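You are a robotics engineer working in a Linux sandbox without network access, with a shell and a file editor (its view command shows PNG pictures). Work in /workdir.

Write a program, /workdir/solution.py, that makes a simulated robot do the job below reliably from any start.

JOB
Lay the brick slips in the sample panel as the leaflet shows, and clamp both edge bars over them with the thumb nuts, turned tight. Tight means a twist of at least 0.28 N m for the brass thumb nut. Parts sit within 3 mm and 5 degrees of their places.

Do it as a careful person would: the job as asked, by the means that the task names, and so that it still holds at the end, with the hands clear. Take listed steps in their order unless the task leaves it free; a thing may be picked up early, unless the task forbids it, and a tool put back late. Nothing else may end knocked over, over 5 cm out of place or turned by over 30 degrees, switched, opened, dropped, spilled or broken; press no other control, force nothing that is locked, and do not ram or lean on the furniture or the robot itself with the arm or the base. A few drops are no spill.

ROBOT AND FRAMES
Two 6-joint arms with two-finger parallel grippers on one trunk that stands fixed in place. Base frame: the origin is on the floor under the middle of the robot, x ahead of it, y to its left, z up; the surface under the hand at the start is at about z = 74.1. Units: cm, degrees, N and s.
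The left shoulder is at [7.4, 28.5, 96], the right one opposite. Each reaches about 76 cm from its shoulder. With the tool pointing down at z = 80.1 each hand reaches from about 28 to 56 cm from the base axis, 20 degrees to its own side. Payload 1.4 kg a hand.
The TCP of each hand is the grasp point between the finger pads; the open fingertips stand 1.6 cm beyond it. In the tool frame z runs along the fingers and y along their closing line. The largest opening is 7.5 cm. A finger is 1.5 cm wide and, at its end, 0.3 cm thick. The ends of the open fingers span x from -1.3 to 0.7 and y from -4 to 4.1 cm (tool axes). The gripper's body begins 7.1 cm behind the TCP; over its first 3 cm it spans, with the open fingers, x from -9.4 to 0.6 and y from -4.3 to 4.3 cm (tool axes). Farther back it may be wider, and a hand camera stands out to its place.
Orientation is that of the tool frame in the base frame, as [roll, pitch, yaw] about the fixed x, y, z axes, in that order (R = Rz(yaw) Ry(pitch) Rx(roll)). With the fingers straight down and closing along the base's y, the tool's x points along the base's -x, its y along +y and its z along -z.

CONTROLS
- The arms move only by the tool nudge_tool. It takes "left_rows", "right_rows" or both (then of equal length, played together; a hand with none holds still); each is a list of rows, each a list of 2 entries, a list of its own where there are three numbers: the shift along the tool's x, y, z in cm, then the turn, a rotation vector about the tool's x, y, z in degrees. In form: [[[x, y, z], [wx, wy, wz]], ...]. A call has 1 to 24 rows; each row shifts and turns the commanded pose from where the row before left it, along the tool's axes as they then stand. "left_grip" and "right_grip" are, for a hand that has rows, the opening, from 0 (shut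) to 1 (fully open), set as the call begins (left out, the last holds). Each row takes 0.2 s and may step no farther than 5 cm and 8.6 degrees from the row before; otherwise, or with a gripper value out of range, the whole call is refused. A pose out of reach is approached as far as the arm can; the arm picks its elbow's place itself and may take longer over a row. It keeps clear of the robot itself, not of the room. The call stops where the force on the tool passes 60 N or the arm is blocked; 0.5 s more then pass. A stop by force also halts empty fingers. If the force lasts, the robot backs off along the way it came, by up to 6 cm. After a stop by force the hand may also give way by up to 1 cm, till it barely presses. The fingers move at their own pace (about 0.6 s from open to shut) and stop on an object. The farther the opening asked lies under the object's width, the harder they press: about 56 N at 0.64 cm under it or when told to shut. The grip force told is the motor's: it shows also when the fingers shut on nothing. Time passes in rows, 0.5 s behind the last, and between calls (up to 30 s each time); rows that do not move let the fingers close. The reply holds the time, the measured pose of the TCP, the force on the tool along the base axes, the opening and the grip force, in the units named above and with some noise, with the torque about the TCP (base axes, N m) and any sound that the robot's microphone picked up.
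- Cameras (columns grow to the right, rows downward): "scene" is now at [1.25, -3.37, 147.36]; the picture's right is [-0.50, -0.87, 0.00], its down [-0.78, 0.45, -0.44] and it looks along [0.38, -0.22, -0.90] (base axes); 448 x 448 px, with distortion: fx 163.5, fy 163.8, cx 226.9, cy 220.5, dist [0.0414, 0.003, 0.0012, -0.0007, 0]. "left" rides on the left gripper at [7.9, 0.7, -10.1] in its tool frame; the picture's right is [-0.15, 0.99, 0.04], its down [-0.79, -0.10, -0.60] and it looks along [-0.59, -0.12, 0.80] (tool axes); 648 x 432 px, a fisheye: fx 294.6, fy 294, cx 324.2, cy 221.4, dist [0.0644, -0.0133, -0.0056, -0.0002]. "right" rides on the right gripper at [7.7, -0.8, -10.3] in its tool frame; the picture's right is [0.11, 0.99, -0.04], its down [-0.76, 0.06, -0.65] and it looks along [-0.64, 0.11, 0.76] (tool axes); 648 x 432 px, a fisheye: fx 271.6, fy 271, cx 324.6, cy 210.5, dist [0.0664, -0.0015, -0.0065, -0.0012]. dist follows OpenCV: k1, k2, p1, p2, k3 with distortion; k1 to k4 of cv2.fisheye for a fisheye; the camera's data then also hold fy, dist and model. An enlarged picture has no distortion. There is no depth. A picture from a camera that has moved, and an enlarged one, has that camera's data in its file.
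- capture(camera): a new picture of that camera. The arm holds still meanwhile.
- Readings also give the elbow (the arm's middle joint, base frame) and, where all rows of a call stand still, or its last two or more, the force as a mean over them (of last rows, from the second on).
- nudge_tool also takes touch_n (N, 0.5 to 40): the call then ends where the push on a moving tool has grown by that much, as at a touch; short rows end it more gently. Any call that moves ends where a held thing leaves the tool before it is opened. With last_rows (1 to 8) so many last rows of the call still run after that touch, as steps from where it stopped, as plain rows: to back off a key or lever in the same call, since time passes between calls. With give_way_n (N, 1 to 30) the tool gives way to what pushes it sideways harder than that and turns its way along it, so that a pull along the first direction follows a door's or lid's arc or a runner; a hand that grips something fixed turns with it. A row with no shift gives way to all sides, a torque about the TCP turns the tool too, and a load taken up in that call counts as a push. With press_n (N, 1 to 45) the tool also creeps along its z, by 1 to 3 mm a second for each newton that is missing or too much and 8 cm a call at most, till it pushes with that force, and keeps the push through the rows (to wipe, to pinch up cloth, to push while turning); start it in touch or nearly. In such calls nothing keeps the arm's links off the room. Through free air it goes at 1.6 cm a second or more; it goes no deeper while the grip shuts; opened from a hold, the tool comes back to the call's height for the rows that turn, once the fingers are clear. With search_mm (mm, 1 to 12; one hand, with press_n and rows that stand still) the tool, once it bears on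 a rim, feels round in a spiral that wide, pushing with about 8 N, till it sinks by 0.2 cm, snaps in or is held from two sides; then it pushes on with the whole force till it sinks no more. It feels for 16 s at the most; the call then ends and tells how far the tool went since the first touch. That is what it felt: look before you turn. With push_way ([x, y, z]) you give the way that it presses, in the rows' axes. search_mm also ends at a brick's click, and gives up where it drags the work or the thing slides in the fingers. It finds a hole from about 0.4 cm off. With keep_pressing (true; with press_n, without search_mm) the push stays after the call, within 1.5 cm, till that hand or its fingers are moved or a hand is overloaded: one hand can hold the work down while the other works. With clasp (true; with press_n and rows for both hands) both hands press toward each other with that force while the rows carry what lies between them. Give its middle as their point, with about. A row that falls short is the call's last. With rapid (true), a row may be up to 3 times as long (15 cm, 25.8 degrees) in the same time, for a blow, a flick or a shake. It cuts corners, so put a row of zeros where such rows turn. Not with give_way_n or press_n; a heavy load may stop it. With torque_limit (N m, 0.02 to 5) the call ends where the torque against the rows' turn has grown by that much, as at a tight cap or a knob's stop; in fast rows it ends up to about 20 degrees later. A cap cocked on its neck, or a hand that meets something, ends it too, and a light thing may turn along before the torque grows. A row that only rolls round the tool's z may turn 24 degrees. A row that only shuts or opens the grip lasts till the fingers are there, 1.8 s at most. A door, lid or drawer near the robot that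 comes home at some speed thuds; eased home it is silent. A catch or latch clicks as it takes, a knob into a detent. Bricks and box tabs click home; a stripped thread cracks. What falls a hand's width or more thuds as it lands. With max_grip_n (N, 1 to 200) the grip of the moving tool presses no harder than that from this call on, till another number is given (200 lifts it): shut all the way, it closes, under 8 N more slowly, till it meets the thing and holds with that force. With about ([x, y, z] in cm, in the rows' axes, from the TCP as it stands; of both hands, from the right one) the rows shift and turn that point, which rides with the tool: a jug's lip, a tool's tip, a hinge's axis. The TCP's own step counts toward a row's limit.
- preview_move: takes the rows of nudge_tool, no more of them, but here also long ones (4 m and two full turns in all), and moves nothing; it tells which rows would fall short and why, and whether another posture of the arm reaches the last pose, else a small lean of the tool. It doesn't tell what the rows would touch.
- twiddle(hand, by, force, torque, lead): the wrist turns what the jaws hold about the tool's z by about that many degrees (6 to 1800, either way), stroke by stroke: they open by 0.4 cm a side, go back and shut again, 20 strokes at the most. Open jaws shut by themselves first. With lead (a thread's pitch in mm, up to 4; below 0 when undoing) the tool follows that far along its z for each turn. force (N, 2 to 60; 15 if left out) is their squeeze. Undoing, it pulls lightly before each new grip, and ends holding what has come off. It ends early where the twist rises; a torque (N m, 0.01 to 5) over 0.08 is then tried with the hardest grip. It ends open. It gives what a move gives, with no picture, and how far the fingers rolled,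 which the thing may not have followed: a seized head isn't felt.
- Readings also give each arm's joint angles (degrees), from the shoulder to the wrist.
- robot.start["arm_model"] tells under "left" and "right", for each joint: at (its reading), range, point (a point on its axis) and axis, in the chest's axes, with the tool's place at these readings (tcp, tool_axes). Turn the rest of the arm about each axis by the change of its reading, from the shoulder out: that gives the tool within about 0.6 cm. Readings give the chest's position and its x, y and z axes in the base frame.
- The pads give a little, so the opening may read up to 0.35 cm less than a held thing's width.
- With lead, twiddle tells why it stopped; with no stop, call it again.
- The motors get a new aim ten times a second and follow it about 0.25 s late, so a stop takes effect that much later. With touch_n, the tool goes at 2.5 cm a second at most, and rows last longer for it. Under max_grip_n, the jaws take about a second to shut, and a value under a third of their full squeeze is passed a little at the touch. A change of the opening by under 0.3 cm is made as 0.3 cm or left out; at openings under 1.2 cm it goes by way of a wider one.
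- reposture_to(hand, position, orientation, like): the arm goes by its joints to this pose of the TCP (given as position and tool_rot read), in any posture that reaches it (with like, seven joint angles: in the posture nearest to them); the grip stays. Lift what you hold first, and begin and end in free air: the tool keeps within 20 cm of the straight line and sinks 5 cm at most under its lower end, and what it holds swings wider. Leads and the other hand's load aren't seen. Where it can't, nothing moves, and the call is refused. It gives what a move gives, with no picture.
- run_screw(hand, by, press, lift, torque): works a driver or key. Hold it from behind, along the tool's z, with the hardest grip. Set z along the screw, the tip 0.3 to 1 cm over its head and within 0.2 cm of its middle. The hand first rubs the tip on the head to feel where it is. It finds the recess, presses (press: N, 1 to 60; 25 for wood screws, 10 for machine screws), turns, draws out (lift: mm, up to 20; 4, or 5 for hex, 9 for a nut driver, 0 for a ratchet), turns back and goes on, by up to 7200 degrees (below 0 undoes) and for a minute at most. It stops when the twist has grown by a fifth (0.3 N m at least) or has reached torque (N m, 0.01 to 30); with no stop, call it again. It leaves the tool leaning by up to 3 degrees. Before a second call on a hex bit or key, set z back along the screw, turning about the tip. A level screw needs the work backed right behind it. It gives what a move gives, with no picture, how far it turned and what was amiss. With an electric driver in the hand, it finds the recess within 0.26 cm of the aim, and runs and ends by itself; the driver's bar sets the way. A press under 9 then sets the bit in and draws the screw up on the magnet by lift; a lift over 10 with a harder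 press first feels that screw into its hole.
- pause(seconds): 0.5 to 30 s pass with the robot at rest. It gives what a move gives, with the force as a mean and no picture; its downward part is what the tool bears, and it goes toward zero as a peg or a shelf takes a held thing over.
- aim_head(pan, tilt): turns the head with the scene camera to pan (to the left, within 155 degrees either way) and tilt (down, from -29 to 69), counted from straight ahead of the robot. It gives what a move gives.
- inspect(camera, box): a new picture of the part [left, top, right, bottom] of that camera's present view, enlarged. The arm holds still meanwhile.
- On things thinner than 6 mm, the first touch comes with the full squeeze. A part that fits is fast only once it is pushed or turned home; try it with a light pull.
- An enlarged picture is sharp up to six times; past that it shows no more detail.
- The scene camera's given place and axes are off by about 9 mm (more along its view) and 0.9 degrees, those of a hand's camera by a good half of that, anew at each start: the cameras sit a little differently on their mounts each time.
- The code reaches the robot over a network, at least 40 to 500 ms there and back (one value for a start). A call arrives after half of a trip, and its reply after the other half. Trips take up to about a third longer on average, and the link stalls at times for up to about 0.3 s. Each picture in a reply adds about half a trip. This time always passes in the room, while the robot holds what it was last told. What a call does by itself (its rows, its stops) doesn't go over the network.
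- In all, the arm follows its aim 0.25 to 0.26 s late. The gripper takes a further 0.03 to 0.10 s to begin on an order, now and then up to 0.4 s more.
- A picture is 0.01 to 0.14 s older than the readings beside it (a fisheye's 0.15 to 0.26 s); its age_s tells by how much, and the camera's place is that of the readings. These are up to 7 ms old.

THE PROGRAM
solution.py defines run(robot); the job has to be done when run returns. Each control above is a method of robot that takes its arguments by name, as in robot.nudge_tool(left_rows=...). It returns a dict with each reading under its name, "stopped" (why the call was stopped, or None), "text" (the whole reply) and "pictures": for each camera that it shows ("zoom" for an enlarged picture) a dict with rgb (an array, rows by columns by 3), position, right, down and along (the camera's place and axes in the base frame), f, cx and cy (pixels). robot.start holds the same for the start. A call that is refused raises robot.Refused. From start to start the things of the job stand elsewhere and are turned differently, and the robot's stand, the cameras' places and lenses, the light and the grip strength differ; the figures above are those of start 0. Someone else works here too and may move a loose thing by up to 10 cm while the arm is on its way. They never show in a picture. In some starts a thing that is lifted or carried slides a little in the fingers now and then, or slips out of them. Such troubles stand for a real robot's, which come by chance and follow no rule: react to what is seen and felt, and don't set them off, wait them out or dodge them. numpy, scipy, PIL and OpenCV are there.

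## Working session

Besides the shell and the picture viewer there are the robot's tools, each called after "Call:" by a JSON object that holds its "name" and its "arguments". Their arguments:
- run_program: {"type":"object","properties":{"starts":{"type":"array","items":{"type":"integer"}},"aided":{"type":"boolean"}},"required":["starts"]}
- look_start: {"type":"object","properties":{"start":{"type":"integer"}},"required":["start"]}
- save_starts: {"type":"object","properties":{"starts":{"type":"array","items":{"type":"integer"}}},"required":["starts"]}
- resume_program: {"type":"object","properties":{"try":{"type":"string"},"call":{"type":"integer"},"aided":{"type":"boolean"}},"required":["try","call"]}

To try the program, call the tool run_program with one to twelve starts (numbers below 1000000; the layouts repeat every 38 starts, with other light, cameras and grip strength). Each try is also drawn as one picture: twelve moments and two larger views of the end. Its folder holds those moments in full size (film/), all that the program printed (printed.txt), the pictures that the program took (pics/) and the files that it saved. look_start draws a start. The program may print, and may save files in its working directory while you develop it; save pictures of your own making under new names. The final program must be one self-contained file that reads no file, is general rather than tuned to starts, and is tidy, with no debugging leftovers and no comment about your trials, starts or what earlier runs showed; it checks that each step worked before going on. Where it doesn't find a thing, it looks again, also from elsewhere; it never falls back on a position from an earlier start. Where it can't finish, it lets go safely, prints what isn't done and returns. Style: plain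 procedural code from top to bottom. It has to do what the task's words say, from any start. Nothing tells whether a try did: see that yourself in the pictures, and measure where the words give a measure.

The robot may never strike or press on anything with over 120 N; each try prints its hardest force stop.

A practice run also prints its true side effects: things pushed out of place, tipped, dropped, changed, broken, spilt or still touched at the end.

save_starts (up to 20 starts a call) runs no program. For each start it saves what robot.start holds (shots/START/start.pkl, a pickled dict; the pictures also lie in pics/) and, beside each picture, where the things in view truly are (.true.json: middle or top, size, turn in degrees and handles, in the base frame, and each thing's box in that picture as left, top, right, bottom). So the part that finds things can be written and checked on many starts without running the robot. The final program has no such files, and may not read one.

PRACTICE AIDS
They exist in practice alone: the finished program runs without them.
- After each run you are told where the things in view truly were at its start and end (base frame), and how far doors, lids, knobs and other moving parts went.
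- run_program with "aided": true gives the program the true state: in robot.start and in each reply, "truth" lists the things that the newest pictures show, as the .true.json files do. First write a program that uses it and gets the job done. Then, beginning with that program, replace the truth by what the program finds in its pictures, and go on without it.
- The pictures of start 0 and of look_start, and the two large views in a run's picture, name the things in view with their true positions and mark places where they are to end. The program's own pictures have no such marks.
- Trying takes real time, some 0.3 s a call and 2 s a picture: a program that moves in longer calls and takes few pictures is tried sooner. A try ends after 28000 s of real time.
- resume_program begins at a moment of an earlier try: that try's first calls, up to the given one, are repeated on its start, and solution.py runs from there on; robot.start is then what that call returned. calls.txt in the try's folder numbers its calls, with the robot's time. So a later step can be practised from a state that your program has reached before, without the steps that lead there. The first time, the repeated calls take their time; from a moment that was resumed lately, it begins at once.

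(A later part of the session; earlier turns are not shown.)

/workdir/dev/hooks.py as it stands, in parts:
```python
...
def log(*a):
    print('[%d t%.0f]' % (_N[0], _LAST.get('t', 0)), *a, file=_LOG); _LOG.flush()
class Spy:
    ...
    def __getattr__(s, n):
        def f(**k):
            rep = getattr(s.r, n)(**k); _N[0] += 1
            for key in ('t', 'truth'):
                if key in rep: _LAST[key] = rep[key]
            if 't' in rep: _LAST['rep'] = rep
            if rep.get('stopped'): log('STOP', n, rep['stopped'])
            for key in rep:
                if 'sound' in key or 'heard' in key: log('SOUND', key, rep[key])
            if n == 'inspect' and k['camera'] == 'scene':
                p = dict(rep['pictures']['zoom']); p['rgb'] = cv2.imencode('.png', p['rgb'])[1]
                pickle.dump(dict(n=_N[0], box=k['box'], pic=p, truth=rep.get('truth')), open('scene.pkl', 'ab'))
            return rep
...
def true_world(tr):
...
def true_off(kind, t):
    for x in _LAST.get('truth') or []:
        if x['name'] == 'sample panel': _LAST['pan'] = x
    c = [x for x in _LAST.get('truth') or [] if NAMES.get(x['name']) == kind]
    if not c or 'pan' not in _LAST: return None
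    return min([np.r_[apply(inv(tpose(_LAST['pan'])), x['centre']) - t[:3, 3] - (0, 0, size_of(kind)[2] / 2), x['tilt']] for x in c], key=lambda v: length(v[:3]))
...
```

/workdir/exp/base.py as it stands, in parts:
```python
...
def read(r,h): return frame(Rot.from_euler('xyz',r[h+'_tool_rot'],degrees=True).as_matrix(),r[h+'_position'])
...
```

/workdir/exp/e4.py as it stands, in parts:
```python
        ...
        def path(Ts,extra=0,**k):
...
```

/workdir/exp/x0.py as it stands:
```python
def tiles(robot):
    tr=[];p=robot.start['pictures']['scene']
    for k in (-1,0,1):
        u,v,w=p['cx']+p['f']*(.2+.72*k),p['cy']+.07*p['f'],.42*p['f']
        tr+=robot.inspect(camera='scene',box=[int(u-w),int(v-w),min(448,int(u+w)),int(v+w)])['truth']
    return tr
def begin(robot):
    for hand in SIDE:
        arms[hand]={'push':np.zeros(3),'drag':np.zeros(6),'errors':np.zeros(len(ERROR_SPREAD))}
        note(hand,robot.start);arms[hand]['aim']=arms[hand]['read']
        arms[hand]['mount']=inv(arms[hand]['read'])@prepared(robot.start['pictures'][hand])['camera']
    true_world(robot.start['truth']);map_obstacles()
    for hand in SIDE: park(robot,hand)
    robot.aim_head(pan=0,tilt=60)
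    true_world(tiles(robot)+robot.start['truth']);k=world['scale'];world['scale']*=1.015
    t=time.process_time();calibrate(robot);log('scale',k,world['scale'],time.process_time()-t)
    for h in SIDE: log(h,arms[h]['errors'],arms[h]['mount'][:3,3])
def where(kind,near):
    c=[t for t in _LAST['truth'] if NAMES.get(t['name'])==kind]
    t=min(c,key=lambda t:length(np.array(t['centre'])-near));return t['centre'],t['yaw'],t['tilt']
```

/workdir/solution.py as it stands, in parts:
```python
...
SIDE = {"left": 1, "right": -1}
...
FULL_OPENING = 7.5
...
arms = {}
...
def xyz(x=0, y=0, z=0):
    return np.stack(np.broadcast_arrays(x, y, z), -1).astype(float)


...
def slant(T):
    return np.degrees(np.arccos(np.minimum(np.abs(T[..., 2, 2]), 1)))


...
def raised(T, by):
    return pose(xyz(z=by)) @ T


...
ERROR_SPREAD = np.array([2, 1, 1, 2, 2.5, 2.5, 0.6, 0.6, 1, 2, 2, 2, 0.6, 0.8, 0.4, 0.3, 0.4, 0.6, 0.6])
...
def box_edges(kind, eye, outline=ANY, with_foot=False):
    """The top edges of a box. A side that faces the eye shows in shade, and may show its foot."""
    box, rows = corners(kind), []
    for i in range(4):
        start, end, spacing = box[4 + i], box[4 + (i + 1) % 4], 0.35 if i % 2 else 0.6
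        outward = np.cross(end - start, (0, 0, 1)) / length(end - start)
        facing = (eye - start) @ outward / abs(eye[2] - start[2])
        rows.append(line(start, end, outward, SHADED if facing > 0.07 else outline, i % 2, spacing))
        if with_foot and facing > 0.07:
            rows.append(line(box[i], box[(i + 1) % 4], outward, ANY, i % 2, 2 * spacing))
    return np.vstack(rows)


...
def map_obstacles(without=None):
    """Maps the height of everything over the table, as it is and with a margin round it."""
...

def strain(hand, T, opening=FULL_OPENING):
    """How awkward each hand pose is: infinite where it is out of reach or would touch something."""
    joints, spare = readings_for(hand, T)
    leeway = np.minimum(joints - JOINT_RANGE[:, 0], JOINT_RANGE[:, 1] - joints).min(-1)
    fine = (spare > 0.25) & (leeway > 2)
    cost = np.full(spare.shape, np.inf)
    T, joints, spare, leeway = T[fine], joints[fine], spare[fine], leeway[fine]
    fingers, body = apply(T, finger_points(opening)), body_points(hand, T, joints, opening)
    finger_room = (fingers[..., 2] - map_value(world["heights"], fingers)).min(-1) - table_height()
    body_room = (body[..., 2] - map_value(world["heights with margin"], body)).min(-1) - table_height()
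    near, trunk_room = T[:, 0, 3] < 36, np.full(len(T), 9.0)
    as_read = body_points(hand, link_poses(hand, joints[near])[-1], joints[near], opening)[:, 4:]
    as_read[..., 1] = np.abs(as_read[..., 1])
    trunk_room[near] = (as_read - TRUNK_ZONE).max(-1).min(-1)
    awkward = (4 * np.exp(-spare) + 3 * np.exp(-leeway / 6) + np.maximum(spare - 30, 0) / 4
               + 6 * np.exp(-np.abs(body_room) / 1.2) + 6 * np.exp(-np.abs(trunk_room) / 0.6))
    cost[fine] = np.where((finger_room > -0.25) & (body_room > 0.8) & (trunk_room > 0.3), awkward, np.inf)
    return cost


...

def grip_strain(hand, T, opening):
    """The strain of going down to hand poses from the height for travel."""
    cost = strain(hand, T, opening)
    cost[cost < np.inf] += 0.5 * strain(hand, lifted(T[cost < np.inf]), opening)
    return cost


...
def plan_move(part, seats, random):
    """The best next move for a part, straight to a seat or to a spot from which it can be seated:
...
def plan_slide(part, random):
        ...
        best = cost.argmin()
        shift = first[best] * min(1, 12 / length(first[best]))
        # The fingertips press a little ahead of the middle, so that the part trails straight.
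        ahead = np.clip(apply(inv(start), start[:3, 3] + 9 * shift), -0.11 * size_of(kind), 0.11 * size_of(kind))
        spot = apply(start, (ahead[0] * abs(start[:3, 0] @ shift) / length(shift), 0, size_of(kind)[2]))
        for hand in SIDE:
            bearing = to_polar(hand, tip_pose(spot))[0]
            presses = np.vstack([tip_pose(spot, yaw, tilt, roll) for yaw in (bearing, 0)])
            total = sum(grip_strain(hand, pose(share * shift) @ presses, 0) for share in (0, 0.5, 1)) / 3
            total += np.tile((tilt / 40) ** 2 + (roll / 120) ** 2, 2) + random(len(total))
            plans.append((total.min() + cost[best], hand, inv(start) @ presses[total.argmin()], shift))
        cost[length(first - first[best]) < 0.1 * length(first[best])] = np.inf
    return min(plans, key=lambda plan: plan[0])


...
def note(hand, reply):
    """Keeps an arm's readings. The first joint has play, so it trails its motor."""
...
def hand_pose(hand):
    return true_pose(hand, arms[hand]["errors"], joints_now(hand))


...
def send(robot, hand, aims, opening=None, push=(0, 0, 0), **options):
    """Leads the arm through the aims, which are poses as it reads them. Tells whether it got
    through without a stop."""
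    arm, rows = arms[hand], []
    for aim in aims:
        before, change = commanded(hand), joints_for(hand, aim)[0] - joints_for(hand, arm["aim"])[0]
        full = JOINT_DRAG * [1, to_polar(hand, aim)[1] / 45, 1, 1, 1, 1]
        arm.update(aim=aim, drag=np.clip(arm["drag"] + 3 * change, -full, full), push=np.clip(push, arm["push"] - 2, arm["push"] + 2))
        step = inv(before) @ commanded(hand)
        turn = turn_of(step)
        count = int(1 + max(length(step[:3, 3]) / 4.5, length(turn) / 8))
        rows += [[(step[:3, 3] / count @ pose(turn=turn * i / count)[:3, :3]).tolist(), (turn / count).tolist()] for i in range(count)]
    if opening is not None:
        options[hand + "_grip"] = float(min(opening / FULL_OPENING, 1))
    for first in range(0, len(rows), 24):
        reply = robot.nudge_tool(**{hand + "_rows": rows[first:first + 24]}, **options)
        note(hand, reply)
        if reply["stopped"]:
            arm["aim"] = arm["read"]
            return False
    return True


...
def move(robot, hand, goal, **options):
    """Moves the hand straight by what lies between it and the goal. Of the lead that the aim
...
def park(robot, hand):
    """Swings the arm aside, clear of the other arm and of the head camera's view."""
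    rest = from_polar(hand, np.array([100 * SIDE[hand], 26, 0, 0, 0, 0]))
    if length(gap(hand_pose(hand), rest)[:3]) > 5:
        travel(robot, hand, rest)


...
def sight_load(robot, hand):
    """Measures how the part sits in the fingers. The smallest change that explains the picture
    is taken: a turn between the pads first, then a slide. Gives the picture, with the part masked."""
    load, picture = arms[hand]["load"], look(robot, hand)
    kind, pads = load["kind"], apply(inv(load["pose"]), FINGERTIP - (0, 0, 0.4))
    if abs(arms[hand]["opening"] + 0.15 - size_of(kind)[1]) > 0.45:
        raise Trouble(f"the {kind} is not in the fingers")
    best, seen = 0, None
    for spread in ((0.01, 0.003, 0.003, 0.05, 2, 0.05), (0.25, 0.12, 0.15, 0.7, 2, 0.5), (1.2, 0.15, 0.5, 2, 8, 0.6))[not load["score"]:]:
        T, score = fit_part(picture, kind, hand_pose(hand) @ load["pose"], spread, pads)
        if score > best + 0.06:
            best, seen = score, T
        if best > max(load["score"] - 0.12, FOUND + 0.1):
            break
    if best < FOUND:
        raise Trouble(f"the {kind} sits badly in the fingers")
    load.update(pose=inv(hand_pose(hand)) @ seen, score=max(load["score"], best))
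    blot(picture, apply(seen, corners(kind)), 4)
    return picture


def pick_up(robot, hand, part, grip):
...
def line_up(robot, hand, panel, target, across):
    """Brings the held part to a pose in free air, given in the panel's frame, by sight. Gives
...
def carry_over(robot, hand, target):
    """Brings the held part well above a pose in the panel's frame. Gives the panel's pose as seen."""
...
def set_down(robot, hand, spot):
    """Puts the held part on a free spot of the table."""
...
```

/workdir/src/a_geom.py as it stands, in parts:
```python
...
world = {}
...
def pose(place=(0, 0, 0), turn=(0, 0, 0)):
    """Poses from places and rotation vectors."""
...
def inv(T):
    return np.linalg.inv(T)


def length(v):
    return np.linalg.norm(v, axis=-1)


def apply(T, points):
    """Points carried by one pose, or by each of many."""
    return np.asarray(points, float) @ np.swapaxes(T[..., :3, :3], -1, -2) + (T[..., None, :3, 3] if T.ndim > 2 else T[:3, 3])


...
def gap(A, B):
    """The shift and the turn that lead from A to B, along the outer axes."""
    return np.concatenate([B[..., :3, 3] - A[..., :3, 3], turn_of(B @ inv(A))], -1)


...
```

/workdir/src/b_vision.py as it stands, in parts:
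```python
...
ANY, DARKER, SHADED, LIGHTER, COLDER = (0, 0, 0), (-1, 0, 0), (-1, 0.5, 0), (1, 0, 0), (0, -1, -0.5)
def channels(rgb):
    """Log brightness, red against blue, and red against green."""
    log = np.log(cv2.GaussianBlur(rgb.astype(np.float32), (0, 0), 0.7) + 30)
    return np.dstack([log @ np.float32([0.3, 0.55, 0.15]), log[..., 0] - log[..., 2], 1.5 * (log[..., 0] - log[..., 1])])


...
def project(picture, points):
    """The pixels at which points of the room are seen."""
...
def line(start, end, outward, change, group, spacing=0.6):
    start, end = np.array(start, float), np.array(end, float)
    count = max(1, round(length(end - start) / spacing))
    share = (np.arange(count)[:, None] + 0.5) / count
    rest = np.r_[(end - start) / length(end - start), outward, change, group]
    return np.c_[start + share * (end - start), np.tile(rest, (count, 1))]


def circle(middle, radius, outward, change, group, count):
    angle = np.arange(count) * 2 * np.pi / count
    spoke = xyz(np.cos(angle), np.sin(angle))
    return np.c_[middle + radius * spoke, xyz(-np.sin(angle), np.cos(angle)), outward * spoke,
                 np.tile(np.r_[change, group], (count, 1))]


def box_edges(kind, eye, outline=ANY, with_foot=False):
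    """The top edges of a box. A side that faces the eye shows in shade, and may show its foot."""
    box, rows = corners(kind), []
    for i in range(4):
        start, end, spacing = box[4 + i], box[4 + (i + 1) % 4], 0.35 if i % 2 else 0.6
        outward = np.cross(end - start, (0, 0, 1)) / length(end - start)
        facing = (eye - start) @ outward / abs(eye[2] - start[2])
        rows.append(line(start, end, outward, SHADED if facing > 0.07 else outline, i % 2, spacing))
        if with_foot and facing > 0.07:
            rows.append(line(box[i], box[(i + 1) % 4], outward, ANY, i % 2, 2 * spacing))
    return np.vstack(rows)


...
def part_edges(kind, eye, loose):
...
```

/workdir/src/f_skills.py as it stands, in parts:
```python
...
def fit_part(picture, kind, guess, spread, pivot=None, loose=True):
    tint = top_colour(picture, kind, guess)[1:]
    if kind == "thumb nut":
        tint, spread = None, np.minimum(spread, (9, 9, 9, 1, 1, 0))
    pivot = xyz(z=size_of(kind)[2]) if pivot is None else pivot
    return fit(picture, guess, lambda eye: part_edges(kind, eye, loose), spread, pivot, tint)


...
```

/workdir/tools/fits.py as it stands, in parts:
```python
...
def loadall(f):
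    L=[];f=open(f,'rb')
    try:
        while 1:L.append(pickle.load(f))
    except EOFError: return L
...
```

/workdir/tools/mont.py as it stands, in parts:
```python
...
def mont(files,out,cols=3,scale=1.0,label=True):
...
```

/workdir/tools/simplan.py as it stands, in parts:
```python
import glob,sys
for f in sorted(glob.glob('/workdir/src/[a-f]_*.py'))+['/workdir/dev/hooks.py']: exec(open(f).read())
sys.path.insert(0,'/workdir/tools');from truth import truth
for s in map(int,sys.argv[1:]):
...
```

View /tmp/a.png

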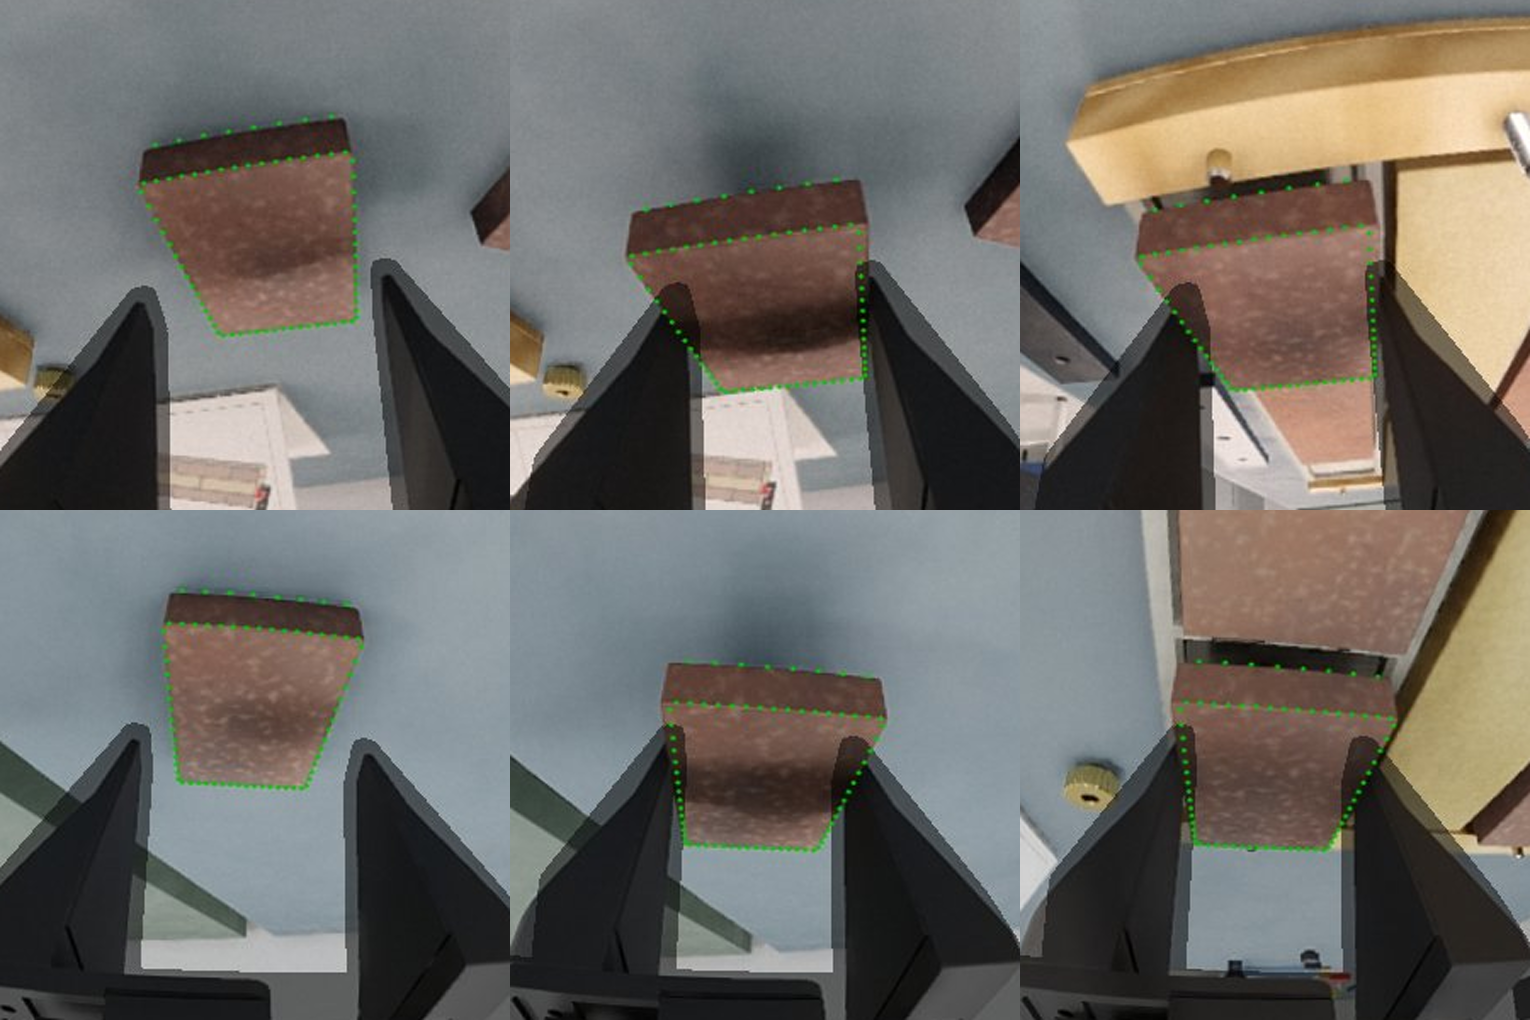

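```bash
cd /workdir && cat > tools/cases.py <<'EOF'
import sys,glob,cv2,pickle,os;sys.path.insert(0,'/workdir/tools');from fits import loadall;from mont import mont
exec(''.join(open(f).read() for f in sorted(glob.glob('/workdir/src/[a-g]_*.py'))))
np.set_printoptions(suppress=True, precision=2, linewidth=170)
def cases(run,pred=lambda c:True):
    run='/workdir/runs/'+run;ix=run+'/index.pkl'
    if not os.path.exists(ix):
        pickle.dump({cv2.imread(f)[100:300:20,200:400:20,::-1].tobytes():f for f in glob.glob(run+'/pics/*.png') if 'left' in f or 'right' in f},open(ix,'wb'))
    I=pickle.load(open(ix,'rb'))
    for c in loadall(run+'/cases.pkl'):
        if pred(c) and c['key'] in I:
            rgb=cv2.imread(I[c['key']])[...,::-1].copy()
            c['pic']=dict(c['meta'],rgb=rgb,channels=channels(rgb),usable=cv2.imdecode(c['usable'],0));world.update(scale=c['scale'],seated=c['seated']);yield c
def overlay(picture,T,model,text='',z=1):
    im=picture['rgb'][...,::-1].copy();im[picture['usable']==0]//=2;im=cv2.resize(im,None,fx=z,fy=z,interpolation=cv2.INTER_CUBIC)
    E=model(apply(inv(T),picture['camera'][:3,3]))
    for p in (project(picture,apply(T,E[:,:3]))+.5)*z-.5:
        if np.abs(p).max()<4000: cv2.circle(im,(int(p[0]*16),int(p[1]*16)),14,(0,220,0),-1,cv2.LINE_AA,4)
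    return im
EOF
cat > /tmp/e.py <<'EOF'
import sys;sys.path.insert(0,'/workdir/tools');from ed import *
sub(B,'''            rows.append(line(box[i], box[(i + 1) % 4], outward, ANY, i % 2, 2 * spacing))
''','''            along = (end - start) / length(end - start)
            rows += [line(box[i], box[(i + 1) % 4], outward, ANY, i % 2, 2 * spacing),
                     line(box[i], start, -along, ANY, 1 - i % 2, 0.15 / min(facing, 0.7)),
                     line(box[(i + 1) % 4], end, along, ANY, 1 - i % 2, 0.15 / min(facing, 0.7))]
''')
EOF
python3 /tmp/e.py; cat > /tmp/t.py <<'EOF'
exec(open('/workdir/tools/cases.py').read())
ims=[]
for run in ('025_start0','025_start3'):
    prev=None
    for c in cases(run,lambda c:c['who']=='fit_part'):
        if c['up']=='sight_load' and prev=='sight_part':
            o=[]
            for sp in ((.25,.12,.15,.7,2,.5),(.06,.05,.04,.3,1,.25)):
                T,s=fit_part(c['pic'],c['kind'],c['guess'],sp,c['pivot']);P=pose(c['pivot'])
                o+=['%.2f'%s,gap(P,inv(c['guess'])@T@P)]
            print(c['i'],c['kind'][:4],*o)
            if c['kind']=='half slip': ims.append(overlay(c['pic'],c['guess'],lambda e:part_edges(c['kind'],e,True),z=2)[120:580,440:860])
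        prev=c['up']
mont(ims[:8],'/tmp/a.png',4,1)
EOF
python3 /tmp/t.py; ls runs/025_start0/pics | wc -l
```

```text
34 yell 0.80 [ 0.02  0.    0.    0.   -0.05 -0.04] 0.80 [ 0.02  0.    0.    0.   -0.03 -0.03]
62 yell 0.76 [ 0.01 -0.01 -0.02  0.01 -0.07  0.02] 0.75 [ 0.01 -0.01 -0.01  0.01 -0.02  0.  ]
75 red  0.78 [-0.04  0.01  0.04  0.04  0.16 -0.12] 0.79 [-0.04  0.01  0.02 -0.01  0.04 -0.08]
89 red  0.80 [ 0.01  0.03  0.03  0.13  0.16 -0.01] 0.80 [ 0.01  0.03  0.02  0.05  0.19 -0.01]
93 red  0.82 [-0.02 -0.   -0.04 -0.03 -0.18 -0.39] 0.81 [-0.02 -0.   -0.02 -0.02 -0.1  -0.34]
118 half 0.64 [ 0.    0.03  0.05  0.21  0.58 -0.04] 0.65 [-0.01  0.03  0.04  0.09  0.58 -0.02]
135 half 0.77 [-0.02  0.05  0.02  0.17  0.07  0.16] 0.75 [-0.02  0.04  0.01  0.06  0.13  0.12]
139 half 0.76 [-0.01 -0.02  0.02 -0.1   0.23  0.01] 0.74 [-0.02 -0.02  0.01 -0.03  0.26 -0.01]
156 half 0.79 [-0.02  0.01 -0.06 -0.   -0.5  -0.03] 0.82 [-0.03  0.   -0.03 -0.01 -0.31 -0.03]
174 half 0.64 [ 0.11  0.01  0.04 -0.06 -0.32 -0.06] 0.65 [ 0.09  0.01  0.04 -0.02 -0.25 -0.04]
190 edge 0.73 [-0.06 -0.01  0.07  0.06  0.11 -0.07] 0.73 [-0.04 -0.    0.04  0.03  0.04 -0.05]
207 edge 0.69 [-0.02 -0.01  0.04 -0.03  0.02 -0.2 ] 0.68 [-0.01 -0.    0.02  0.   -0.06 -0.17]
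52 yell 0.80 [-0.01  0.02 -0.05  0.03 -0.19 -0.04] 0.80 [-0.01  0.02 -0.02 -0.02 -0.26 -0.06]
65 yell 0.56 [ 0.09 -0.07  0.   -0.01  0.55  0.2 ] 0.55 [ 0.09 -0.06  0.   -0.01  0.52  0.18]
80 red  0.81 [-0.05 -0.02 -0.05  0.05  0.12 -0.12] 0.79 [-0.04 -0.02 -0.02  0.03  0.07 -0.1 ]
97 red  0.56 [ 0.04 -0.03  0.02 -0.11 -0.03  0.23] 0.57 [ 0.04 -0.03  0.02 -0.04 -0.02  0.21]
108 half 0.78 [-0.04  0.04 -0.05  0.1   0.3   0.24] 0.81 [-0.03  0.04 -0.02  0.04  0.12  0.16]
124 half 0.65 [-0.   -0.03 -0.05 -0.04  0.23 -0.37] 0.64 [ 0.01 -0.03 -0.03 -0.02  0.17 -0.24]
137 half 0.63 [ 0.2   0.07 -0.05 -0.22 -0.28  0.02] 0.62 [ 0.05  0.04 -0.   -0.07 -0.13  0.03]
149 half 0.62 [-0.1  -0.05  0.05 -0.04 -0.34 -0.  ] 0.60 [-0.06 -0.04  0.05 -0.03 -0.26 -0.01]
153 half 0.82 [-0.12  0.06 -0.02  0.02  0.41  0.11] 0.82 [-0.11  0.06  0.    0.01  0.3   0.1 ]
175 edge 0.65 [ 0.07  0.01  0.04  0.   -0.33 -0.3 ] 0.64 [ 0.06  0.01  0.02 -0.   -0.25 -0.25]
248
```

View /tmp/a.png

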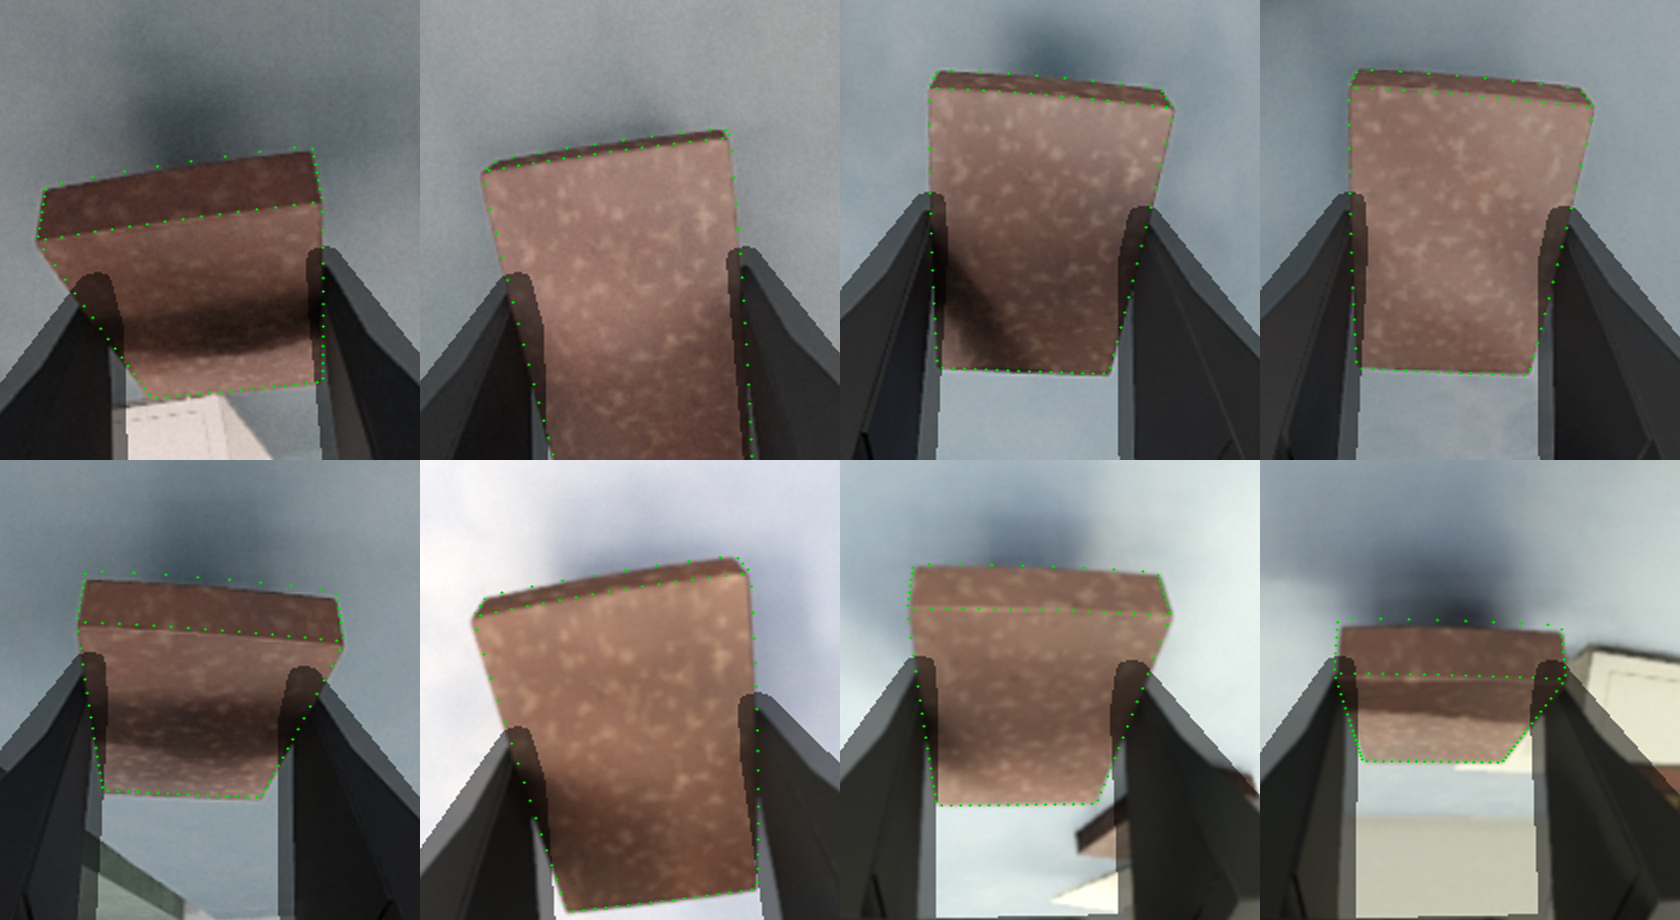

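```bash
cd /workdir && cat > /tmp/e.py <<'EOF'
import sys;sys.path.insert(0,'/workdir/tools');from ed import *
sub(B,'if with_foot and facing > 0.07:','if with_foot and facing > 0.18:')
sub(B,'''            along = (end - start) / length(end - start)
            rows += [line(box[i], box[(i + 1) % 4], outward''','''            along, rounding = (end - start) / length(end - start), 0.035 * (xyz(z=1) - outward)
            rows += [line(box[i] + rounding, box[(i + 1) % 4] + rounding, outward''')
sub(F,'''    for spread in ((0.01, 0.003, 0.003, 0.05, 2, 0.05), (0.25, 0.12, 0.15, 0.7, 2, 0.5), (1.2, 0.15, 0.5, 2, 8, 0.6))[not load["score"]:]:
''','''    least = (0.006, 0.003, 0.003, 0.05, 2, 0.05) if load["score"] else (0.06, 0.05, 0.04, 0.3, 2, 0.25)
    for spread in (least, (0.3, 0.05, 0.15, 0.5, 3, 0.3), (1.2, 0.1, 0.5, 1.5, 8, 0.5)):
''')
EOF
python3 /tmp/e.py; python3 /tmp/t.py | cut -c1-14 | tr '\n' ' '; cat > exp/x6.py <<'EOF'
def run(robot):
    robot=Spy(robot);h='right'
    arms[h]={'push':np.zeros(3),'drag':np.zeros(6),'errors':np.zeros(len(ERROR_SPREAD))}
    print(robot.start['text'][:900]);print([k for k in robot.start])
EOF
cat src/[a-f]_*.py dev/hooks.py exp/x0.py exp/x6.py > solution.py; sed -n 298,306p runs/025_start3/calls.txt
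```

```text
34 yell 0.80 [ 62 yell 0.73 [ 75 red  0.78 [ 89 red  0.77 [ 93 red  0.79 [ 118 half 0.74  135 half 0.87  139 half 0.78  156 half 0.80  174 half 0.73  190 edge 0.73  207 edge 0.69  52 yell 0.77 [ 65 yell 0.53 [ 80 red  0.82 [ 97 red  0.62 [ 108 half 0.75  124 half 0.74  137 half 0.68  149 half 0.66  153 half 0.81  175 edge 0.65  298 544.1 s nudge_tool
299 544.3 s capture
300 546.2 s nudge_tool
301 547.8 s nudge_tool
302 549.3 s nudge_tool
303 550.3 s nudge_tool
304 551.8 s nudge_tool
305 555.4 s nudge_tool
306 555.6 s capture
```

Call:
{"name": "resume_program", "arguments": {"try": "025_start3", "call": 303}}

```text
start 3: the program ran to its end; ended at 550 s after 0 calls; force stops 0; side effects: bp bar1 is still touched; picture: runs/026_start3/film.png
truly, at the start (base frame, cm): sample panel middle [38.4, -14.8, 75.8], turned -95.0 degrees; yellow brick slip middle [33.3, 24.9, 74.4], turned -7.0 degrees; yellow brick slip middle [28.5, -45.0, 74.4], turned 8.0 degrees; red brick slip middle [34.3, 15.9, 74.4], turned -12.0 degrees; red brick slip middle [29.4, -61.2, 74.4], turned 142.0 degrees; brown half slip middle [57.2, 7.5, 74.4], turned -113.0 degrees; brown half slip middle [34.4, 36.2, 74.4], turned -109.0 degrees; brown half slip middle [59.3, -42.6, 74.4], turned 7.0 degrees; brown half slip middle [52.2, -57.6, 74.4], turned -150.0 degrees; edge bar middle [24.8, -1.5, 74.1], turned -5.0 degrees; edge bar middle [21.9, -25.5, 74.1], turned -5.0 degrees; brass thumb nut middle [52.1, 17.8, 74.4], turned -47.0 degrees; brass thumb nut middle [36.4, -50.8, 74.4], turned 133.0 degrees; leaflet middle [68.6, -17.3, 86.3], turned -95.0 degrees; fence nut middle [46.3, 46.8, 74.3], turned -141.0 degrees
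truly, at the end (base frame, cm): sample panel middle [38.4, -14.8, 75.8], turned -95.0 degrees; yellow brick slip middle [39.2, -4.3, 75.6], turned -94.0 degrees; yellow brick slip middle [37.6, -25.2, 75.6], turned 85.0 degrees; red brick slip middle [31.6, -14.2, 75.6], turned -95.0 degrees; red brick slip middle [45.2, -15.3, 75.6], turned -95.0 degrees; brown half slip middle [46.5, 0.4, 75.6], turned 86.0 degrees; brown half slip middle [32.7, 1.4, 75.6], turned 85.0 degrees; brown half slip middle [30.2, -30.0, 75.6], turned 85.0 degrees; brown half slip middle [43.9, -31.0, 75.6], turned -95.0 degrees; edge bar middle [36.6, -36.6, 76.9], turned -95.0 degrees; edge bar middle [21.9, -25.5, 74.1], turned -5.0 degrees; brass thumb nut middle [52.1, 17.8, 74.4], turned -47.0 degrees; brass thumb nut middle [36.4, -50.8, 74.4], turned 133.0 degrees; cross screwdriver middle [38.7, 62.4, 75.1], turned 82.0 degrees
t: 550.3
left_position: [0.6, 55.96, 97.6]
left_tool_rot: [-179.2, 0.8, -80.0]
left_force: [-0.3, 3.2, 1.3]
left_wrist_torque: [0.04, -0.02, -0.02]
left_opening: 6.31
left_gripper_force: 0.0
left_joint angles: [-101.9, 7.3, 0.0, 97.5, 74.4, 89.2, -1.9]
left_elbow: [4.89, 35.31, 122.2]
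right_position: [21.98, -22.92, 76.21]
right_tool_rot: [-178.0, 0.9, -129.6]
right_force: [0.3, -0.4, 11.6]
right_wrist_torque: [-0.02, 0.05, 0.01]
right_opening: 0.0
right_gripper_force: 45.0
right_joint angles: [30.4, 12.3, 0.0, 149.9, 16.3, 91.5, -20.1]
right_elbow: [12.58, -26.1, 121.79]
right hand out of reach, approached as far as the arm can: row 1 (row 1: the arm would meet the robot's body; short by 1.6 cm and 3.0 degrees)
right joints allow a turn about the tool's z of: [0.0, -40.0]
chest position: [-0.01, 0.01, 96.02]
chest axes: [[1.0, 0.0, 0.0001], [0.0, 1.0, -0.0001], [-0.0001, 0.0001, 1.0]]
h
['stopped', 'text', 't', 'left_position', 'left_tool_rot', 'left_force', 'left_wrist_torque', 'left_opening', 'left_gripper_force', 'left_joint angles', 'left_elbow', 'right_position', 'right_tool_rot', 'right_force', 'right_wrist_torque', 'right_opening', 'right_gripper_force', 'right_joint angles', 'right_elbow', 'right hand out of reach, approached as far as the arm can', "right joints allow a turn about the tool's z of", 'chest position', 'chest axes', 'head pan, tilt', 'pictures', 'arm_model']
```

```bash
cd /workdir && cat > /tmp/e.py <<'EOF'
import sys;sys.path.insert(0,'/workdir/tools');from ed import *
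sub(E,'''        if reply["stopped"]:
            arm["aim"] = arm["read"]
''','''        if reply["stopped"] or "out of reach" in reply["text"]:
            arm.update(aim=arm["read"], push=np.zeros(3))
''')
sub(D,'def strain(hand, T, opening=FULL_OPENING):\n    """How awkward each hand pose is: infinite where it is out of reach or would touch something."""',
 'def strain(hand, T, opening=FULL_OPENING, sink=0.5):\n    """How awkward each hand pose is: infinite where it is out of reach or would touch something.\n    The arm may have to be commanded lower by sink."""')
sub(D,'''    as_read[..., 1] = np.abs(as_read[..., 1])
''','''    as_read = xyz(as_read[..., 0], np.abs(as_read[..., 1]), as_read[..., 2] - sink)
''')
sub(D,'''def grip_strain(hand, T, opening):''','''def grip_strain(hand, T, opening, sink=0.5):''')
sub(D,'''    cost = strain(hand, T, opening)
    cost[cost''','''    cost = strain(hand, T, opening, sink)
    cost[cost''')
sub(D,'pose(share * shift) @ presses, 0)','pose(share * shift) @ presses, 0, 3)')
sub('/workdir/dev/hooks.py',"if 'sound' in key or 'heard' in key:","if 'sound' in key or 'heard' in key or 'reach' in key:")
EOF
python3 /tmp/e.py; ls runs/025_start0/*.pkl; cat > exp/x7.py <<'EOF'
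def run(robot):
    robot=Spy(robot)
    w,a=pickle.loads(STATE);world.update(w);arms.update(a)
    for _ in range(2):
        kind='thumb nut';seats=[i for i in (10,11) if i not in world['seated']]
        map_obstacles()
        for h in SIDE: park(robot,h)
        true_world(tiles(robot))
        (c,hand,grip,seat,target),part=min([(plan_move(p,seats,np.zeros),p) for p in world['parts'] if p['kind']==kind],key=lambda x:x[0][0])
        log('PLAN',kind,part['pose'][:2,3],c,hand,slant(grip),seat,target[:2,3])
        map_obstacles(part);pick_up(robot,hand,part,grip)
        if seat is None: set_down(robot,hand,target);continue
        load=arms[hand]['load']
        panel=carry_over(robot,hand,target)
        panel = line_up(robot, hand, panel, raised(target, 1.4), 0.1)
        pickle.dump((world,arms,hand,panel,target),open('state%d.pkl'%_N[0],'wb'))
        move(robot, hand, raised(panel @ target, 0.8) @ inv(load["pose"]))
        def st(r):
            note(hand,r);r2=robot.capture(camera=hand);log(gap(panel@target,hand_pose(hand)@load['pose']),true_off(kind,target),where(kind,hand_pose(hand)[:3,3])[1],{k:v for k,v in r.items() if not k.startswith(('left_','right_','chest','text','truth','pict','head'))})
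        st(_LAST['rep']);log('nut in hand',load['pose'][:3,3])
        st(robot.nudge_tool(**{hand+'_rows':[[[0,0,0],[0,0,0]]]*3},press_n=6,search_mm=4))
        for i in range(3):
            r=robot.twiddle(hand=hand,by=1800,force=25,torque=.35,lead=1.25);st(r)
            if r['stopped']: break
        break
EOF
cat > tools/mk.sh <<'EOF'
#!/bin/bash
# mk.sh exp [state.pkl]
cd /workdir; cat src/[a-g]_*.py dev/hooks.py exp/x0.py $1 > solution.py
if [ -n "$2" ]; then python3 -c "
import zlib,base64,sys
print('\nimport zlib,base64\nSTATE=zlib.decompress(base64.b64decode(%r))'%base64.b64encode(zlib.compress(open('$2','rb').read())))" >> solution.py; fi
cd /tmp; python3 -c "exec(open('/workdir/solution.py').read())"
EOF
chmod +x tools/mk.sh; tools/mk.sh exp/x7.py runs/025_start0/state394.pkl
```

```text
runs/025_start0/cases.pkl
runs/025_start0/fits.pkl
runs/025_start0/index.pkl
runs/025_start0/scene.pkl
runs/025_start0/state394.pkl
```

Call:
{"name": "resume_program", "arguments": {"try": "025_start0", "call": 394, "aided": true}}

```text
start 0: the program crashed; ended at 644 s after 2 calls; force stops 0; side effects: none; picture: runs/027_start0/film.png
truly, at the start (base frame, cm): sample panel middle [38.7, -32.9, 76.2], turned -103.0 degrees; yellow brick slip middle [39.0, 1.1, 74.8], turned -132.0 degrees; yellow brick slip middle [29.7, -61.9, 74.8], turned -6.0 degrees; red brick slip middle [41.2, 16.2, 74.8], turned 177.0 degrees; red brick slip middle [25.8, -73.3, 74.8], turned 147.0 degrees; brown half slip middle [52.3, -0.8, 74.8], turned 161.0 degrees; brown half slip middle [55.7, 10.6, 74.8], turned 46.0 degrees; brown half slip middle [54.4, -76.7, 74.8], turned -28.0 degrees; brown half slip middle [50.4, -65.8, 74.8], turned -140.0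 degrees; edge bar middle [24.2, -14.0, 74.6], turned -14.0 degrees; edge bar middle [23.4, -35.7, 74.6], turned -15.0 degrees; brass thumb nut middle [53.1, -49.5, 74.8], turned 83.0 degrees; brass thumb nut middle [56.9, -16.5, 74.8], turned 111.0 degrees; fence nut middle [48.9, 30.4, 74.9], turned -96.0 degrees; cross screwdriver middle [36.0, 39.8, 75.6], turned 55.0 degrees
truly, at the end (base frame, cm): sample panel middle [38.7, -32.9, 76.2], turned -103.0 degrees; yellow brick slip middle [40.9, -23.4, 76.0], turned -103.0 degrees; yellow brick slip middle [36.5, -42.6, 76.0], turned -102.0 degrees; red brick slip middle [32.4, -31.6, 76.0], turned 78.0 degrees; red brick slip middle [44.9, -34.4, 76.0], turned -103.0 degrees; brown half slip middle [35.6, -17.2, 76.0], turned 78.0 degrees; brown half slip middle [41.7, -48.8, 76.0], turned 77.0 degrees; brown half slip middle [48.2, -20.3, 76.3], turned 78.0 degrees; brown half slip middle [29.1, -46.0, 76.0], turned -103.0 degrees; edge bar middle [34.2, -52.8, 77.2], turned -103.0 degrees; edge bar middle [43.2, -13.0, 77.2], turned -103.0 degrees; brass thumb nut middle [53.1, -49.5, 74.8], turned 83.0 degrees; brass thumb nut middle [56.9, -16.5, 74.8], turned 111.0 degrees; cross screwdriver middle [36.0, 39.8, 75.6], turned 55.0 degrees
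Traceback (most recent call last):
  File "solution.py", line 1153, in run
    true_world(tiles(robot))
               ~~~~~^^^^^^^
  File "solution.py", line 1127, in tiles
    tr=[];p=robot.start['pictures']['scene']
            ~~~~~~~~~~~~~~~~~~~~~~~^^^^^^^^^
KeyError: 'scene'
```

```bash
cd /workdir && grep -v "  move" runs/027_start0/out.txt | cut -c1-520
```

```text
(no output)
```

```bash
cd /workdir && sed -i "s/p=robot.start\['pictures'\]\['scene'\]/p=robot.start['pictures'].get('scene',dict(cx=226,cy=221,f=163))/" exp/x0.py && tools/mk.sh exp/x7.py runs/025_start0/state394.pkl
```

```text
(no output)
```

Call:
{"name": "resume_program", "arguments": {"try": "025_start0", "call": 394, "aided": true}}

```text
start 0: the program crashed; ended at 656 s after 10 calls; force stops 0; side effects: none; picture: runs/028_start0/film.png
truly, at the start (base frame, cm): sample panel middle [38.7, -32.9, 76.2], turned -103.0 degrees; yellow brick slip middle [39.0, 1.1, 74.8], turned -132.0 degrees; yellow brick slip middle [29.7, -61.9, 74.8], turned -6.0 degrees; red brick slip middle [41.2, 16.2, 74.8], turned 177.0 degrees; red brick slip middle [25.8, -73.3, 74.8], turned 147.0 degrees; brown half slip middle [52.3, -0.8, 74.8], turned 161.0 degrees; brown half slip middle [55.7, 10.6, 74.8], turned 46.0 degrees; brown half slip middle [54.4, -76.7, 74.8], turned -28.0 degrees; brown half slip middle [50.4, -65.8, 74.8], turned -140.0 degrees; edge bar middle [24.2, -14.0, 74.6], turned -14.0 degrees; edge bar middle [23.4, -35.7, 74.6], turned -15.0 degrees; brass thumb nut middle [53.1, -49.5, 74.8], turned 83.0 degrees; brass thumb nut middle [56.9, -16.5, 74.8], turned 111.0 degrees; fence nut middle [48.9, 30.4, 74.9], turned -96.0 degrees; cross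 screwdriver middle [36.0, 39.8, 75.6], turned 55.0 degrees
truly, at the end (base frame, cm): sample panel middle [38.7, -32.9, 76.2], turned -103.0 degrees; yellow brick slip middle [40.9, -23.4, 76.0], turned -103.0 degrees; yellow brick slip middle [36.5, -42.6, 76.0], turned -102.0 degrees; red brick slip middle [32.4, -31.6, 76.0], turned 78.0 degrees; red brick slip middle [44.9, -34.4, 76.0], turned -103.0 degrees; brown half slip middle [35.6, -17.2, 76.0], turned 78.0 degrees; brown half slip middle [41.7, -48.8, 76.0], turned 77.0 degrees; brown half slip middle [48.2, -20.3, 76.3], turned 78.0 degrees; brown half slip middle [29.1, -46.0, 76.0], turned -103.0 degrees; edge bar middle [34.2, -52.8, 77.2], turned -103.0 degrees; edge bar middle [43.2, -13.0, 77.2], turned -103.0 degrees; brass thumb nut middle [60.9, -54.5, 74.8], turned 83.0 degrees; brass thumb nut middle [56.9, -16.5, 74.8], turned 111.0 degrees; leaflet middle [69.4, -28.6, 86.9], turned -102.0 degrees; cross screwdriver middle [36.0, 39.8, 75.6], turned 55.0 degrees
Traceback (most recent call last):
  File "solution.py", line 1156, in run
    map_obstacles(part);pick_up(robot,hand,part,grip)
                        ~~~~~~~^^^^^^^^^^^^^^^^^^^^^^
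  File "solution.py", line 1117, in g
    try: r = f(*a, **k)
             ~^^^^^^^^^
  File "solution.py", line 943, in pick_up
    sight_part(robot, hand, part, 0.25, 1)
    ~~~~~~~~~~^^^^^^^^^^^^^^^^^^^^^^^^^^^^
  File "solution.py", line 912, in sight_part
    raise Trouble(f"the {part['kind']} is not where it was")
<run_path>.Trouble: the thumb nut is not where it was
```

```bash
cd /workdir && grep -v "  move" runs/028_start0/out.txt | cut -c1-520
```

```text
[5 t644] PLAN thumb nut [ 53.1 -49.5] -1.4010717152663927 right 0.0 11 [20.46  0.  ]
[8 t654]    fit#0 fit_part 0.78 [-0.15  0.13 -0.15 -0.01  0.01  0.  ]
[10 t656]    fit#1 fit_part 0.01 [ 0.33 -0.06  0.17 -0.   -0.01 -0.  ]
[10 t656] TROUBLE in pick_up the thumb nut is not where it was
```

```bash
cd /workdir && python3 - <<'EOF'
import sys;sys.path.insert(0,'/workdir/tools');from ed import *
sub('exp/x7.py','''        map_obstacles(part);pick_up(robot,hand,part,grip)
''','''        map_obstacles(part)
        try: pick_up(robot,hand,part,grip)
        except Trouble: continue
''');sub('exp/x7.py','range(2)','range(4)')
EOF
tools/mk.sh exp/x7.py runs/025_start0/state394.pkl
```

```text
(no output)
```

Call:
{"name": "resume_program", "arguments": {"try": "025_start0", "call": 394, "aided": true}}

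```text
start 0: the program ran to its end; ended at 797 s after 62 calls; force stops 0; side effects: bp nut1 is still touched; picture: runs/029_start0/film.png
truly, at the start (base frame, cm): sample panel middle [38.7, -32.9, 76.2], turned -103.0 degrees; yellow brick slip middle [39.0, 1.1, 74.8], turned -132.0 degrees; yellow brick slip middle [29.7, -61.9, 74.8], turned -6.0 degrees; red brick slip middle [41.2, 16.2, 74.8], turned 177.0 degrees; red brick slip middle [25.8, -73.3, 74.8], turned 147.0 degrees; brown half slip middle [52.3, -0.8, 74.8], turned 161.0 degrees; brown half slip middle [55.7, 10.6, 74.8], turned 46.0 degrees; brown half slip middle [54.4, -76.7, 74.8], turned -28.0 degrees; brown half slip middle [50.4, -65.8, 74.8], turned -140.0 degrees; edge bar middle [24.2, -14.0, 74.6], turned -14.0 degrees; edge bar middle [23.4, -35.7, 74.6], turned -15.0 degrees; brass thumb nut middle [53.1, -49.5, 74.8], turned 83.0 degrees; brass thumb nut middle [56.9, -16.5, 74.8], turned 111.0 degrees; fence nut middle [48.9, 30.4, 74.9], turned -96.0 degrees; cross screwdriver middle [36.0, 39.8, 75.6], turned 55.0 degrees
truly, at the end (base frame, cm): sample panel middle [38.7, -33.0, 76.2], turned -103.0 degrees; yellow brick slip middle [40.9, -23.4, 76.0], turned -103.0 degrees; yellow brick slip middle [36.5, -42.6, 76.0], turned -102.0 degrees; red brick slip middle [32.4, -31.6, 76.0], turned 78.0 degrees; red brick slip middle [45.0, -34.4, 76.0], turned -102.0 degrees; brown half slip middle [35.6, -17.2, 76.0], turned 78.0 degrees; brown half slip middle [41.8, -48.9, 76.0], turned 77.0 degrees; brown half slip middle [48.2, -20.3, 76.3], turned 78.0 degrees; brown half slip middle [29.2, -46.0, 76.0], turned -103.0 degrees; edge bar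 middle [34.2, -52.9, 77.2], turned -102.0 degrees; edge bar middle [43.2, -13.0, 77.2], turned -103.0 degrees; brass thumb nut middle [60.9, -54.5, 74.8], turned 83.0 degrees; brass thumb nut middle [34.2, -52.9, 79.0], turned 117.0 degrees; leaflet middle [69.4, -28.6, 86.9], turned -102.0 degrees; cross screwdriver middle [36.0, 39.8, 75.6], turned 55.0 degrees
```

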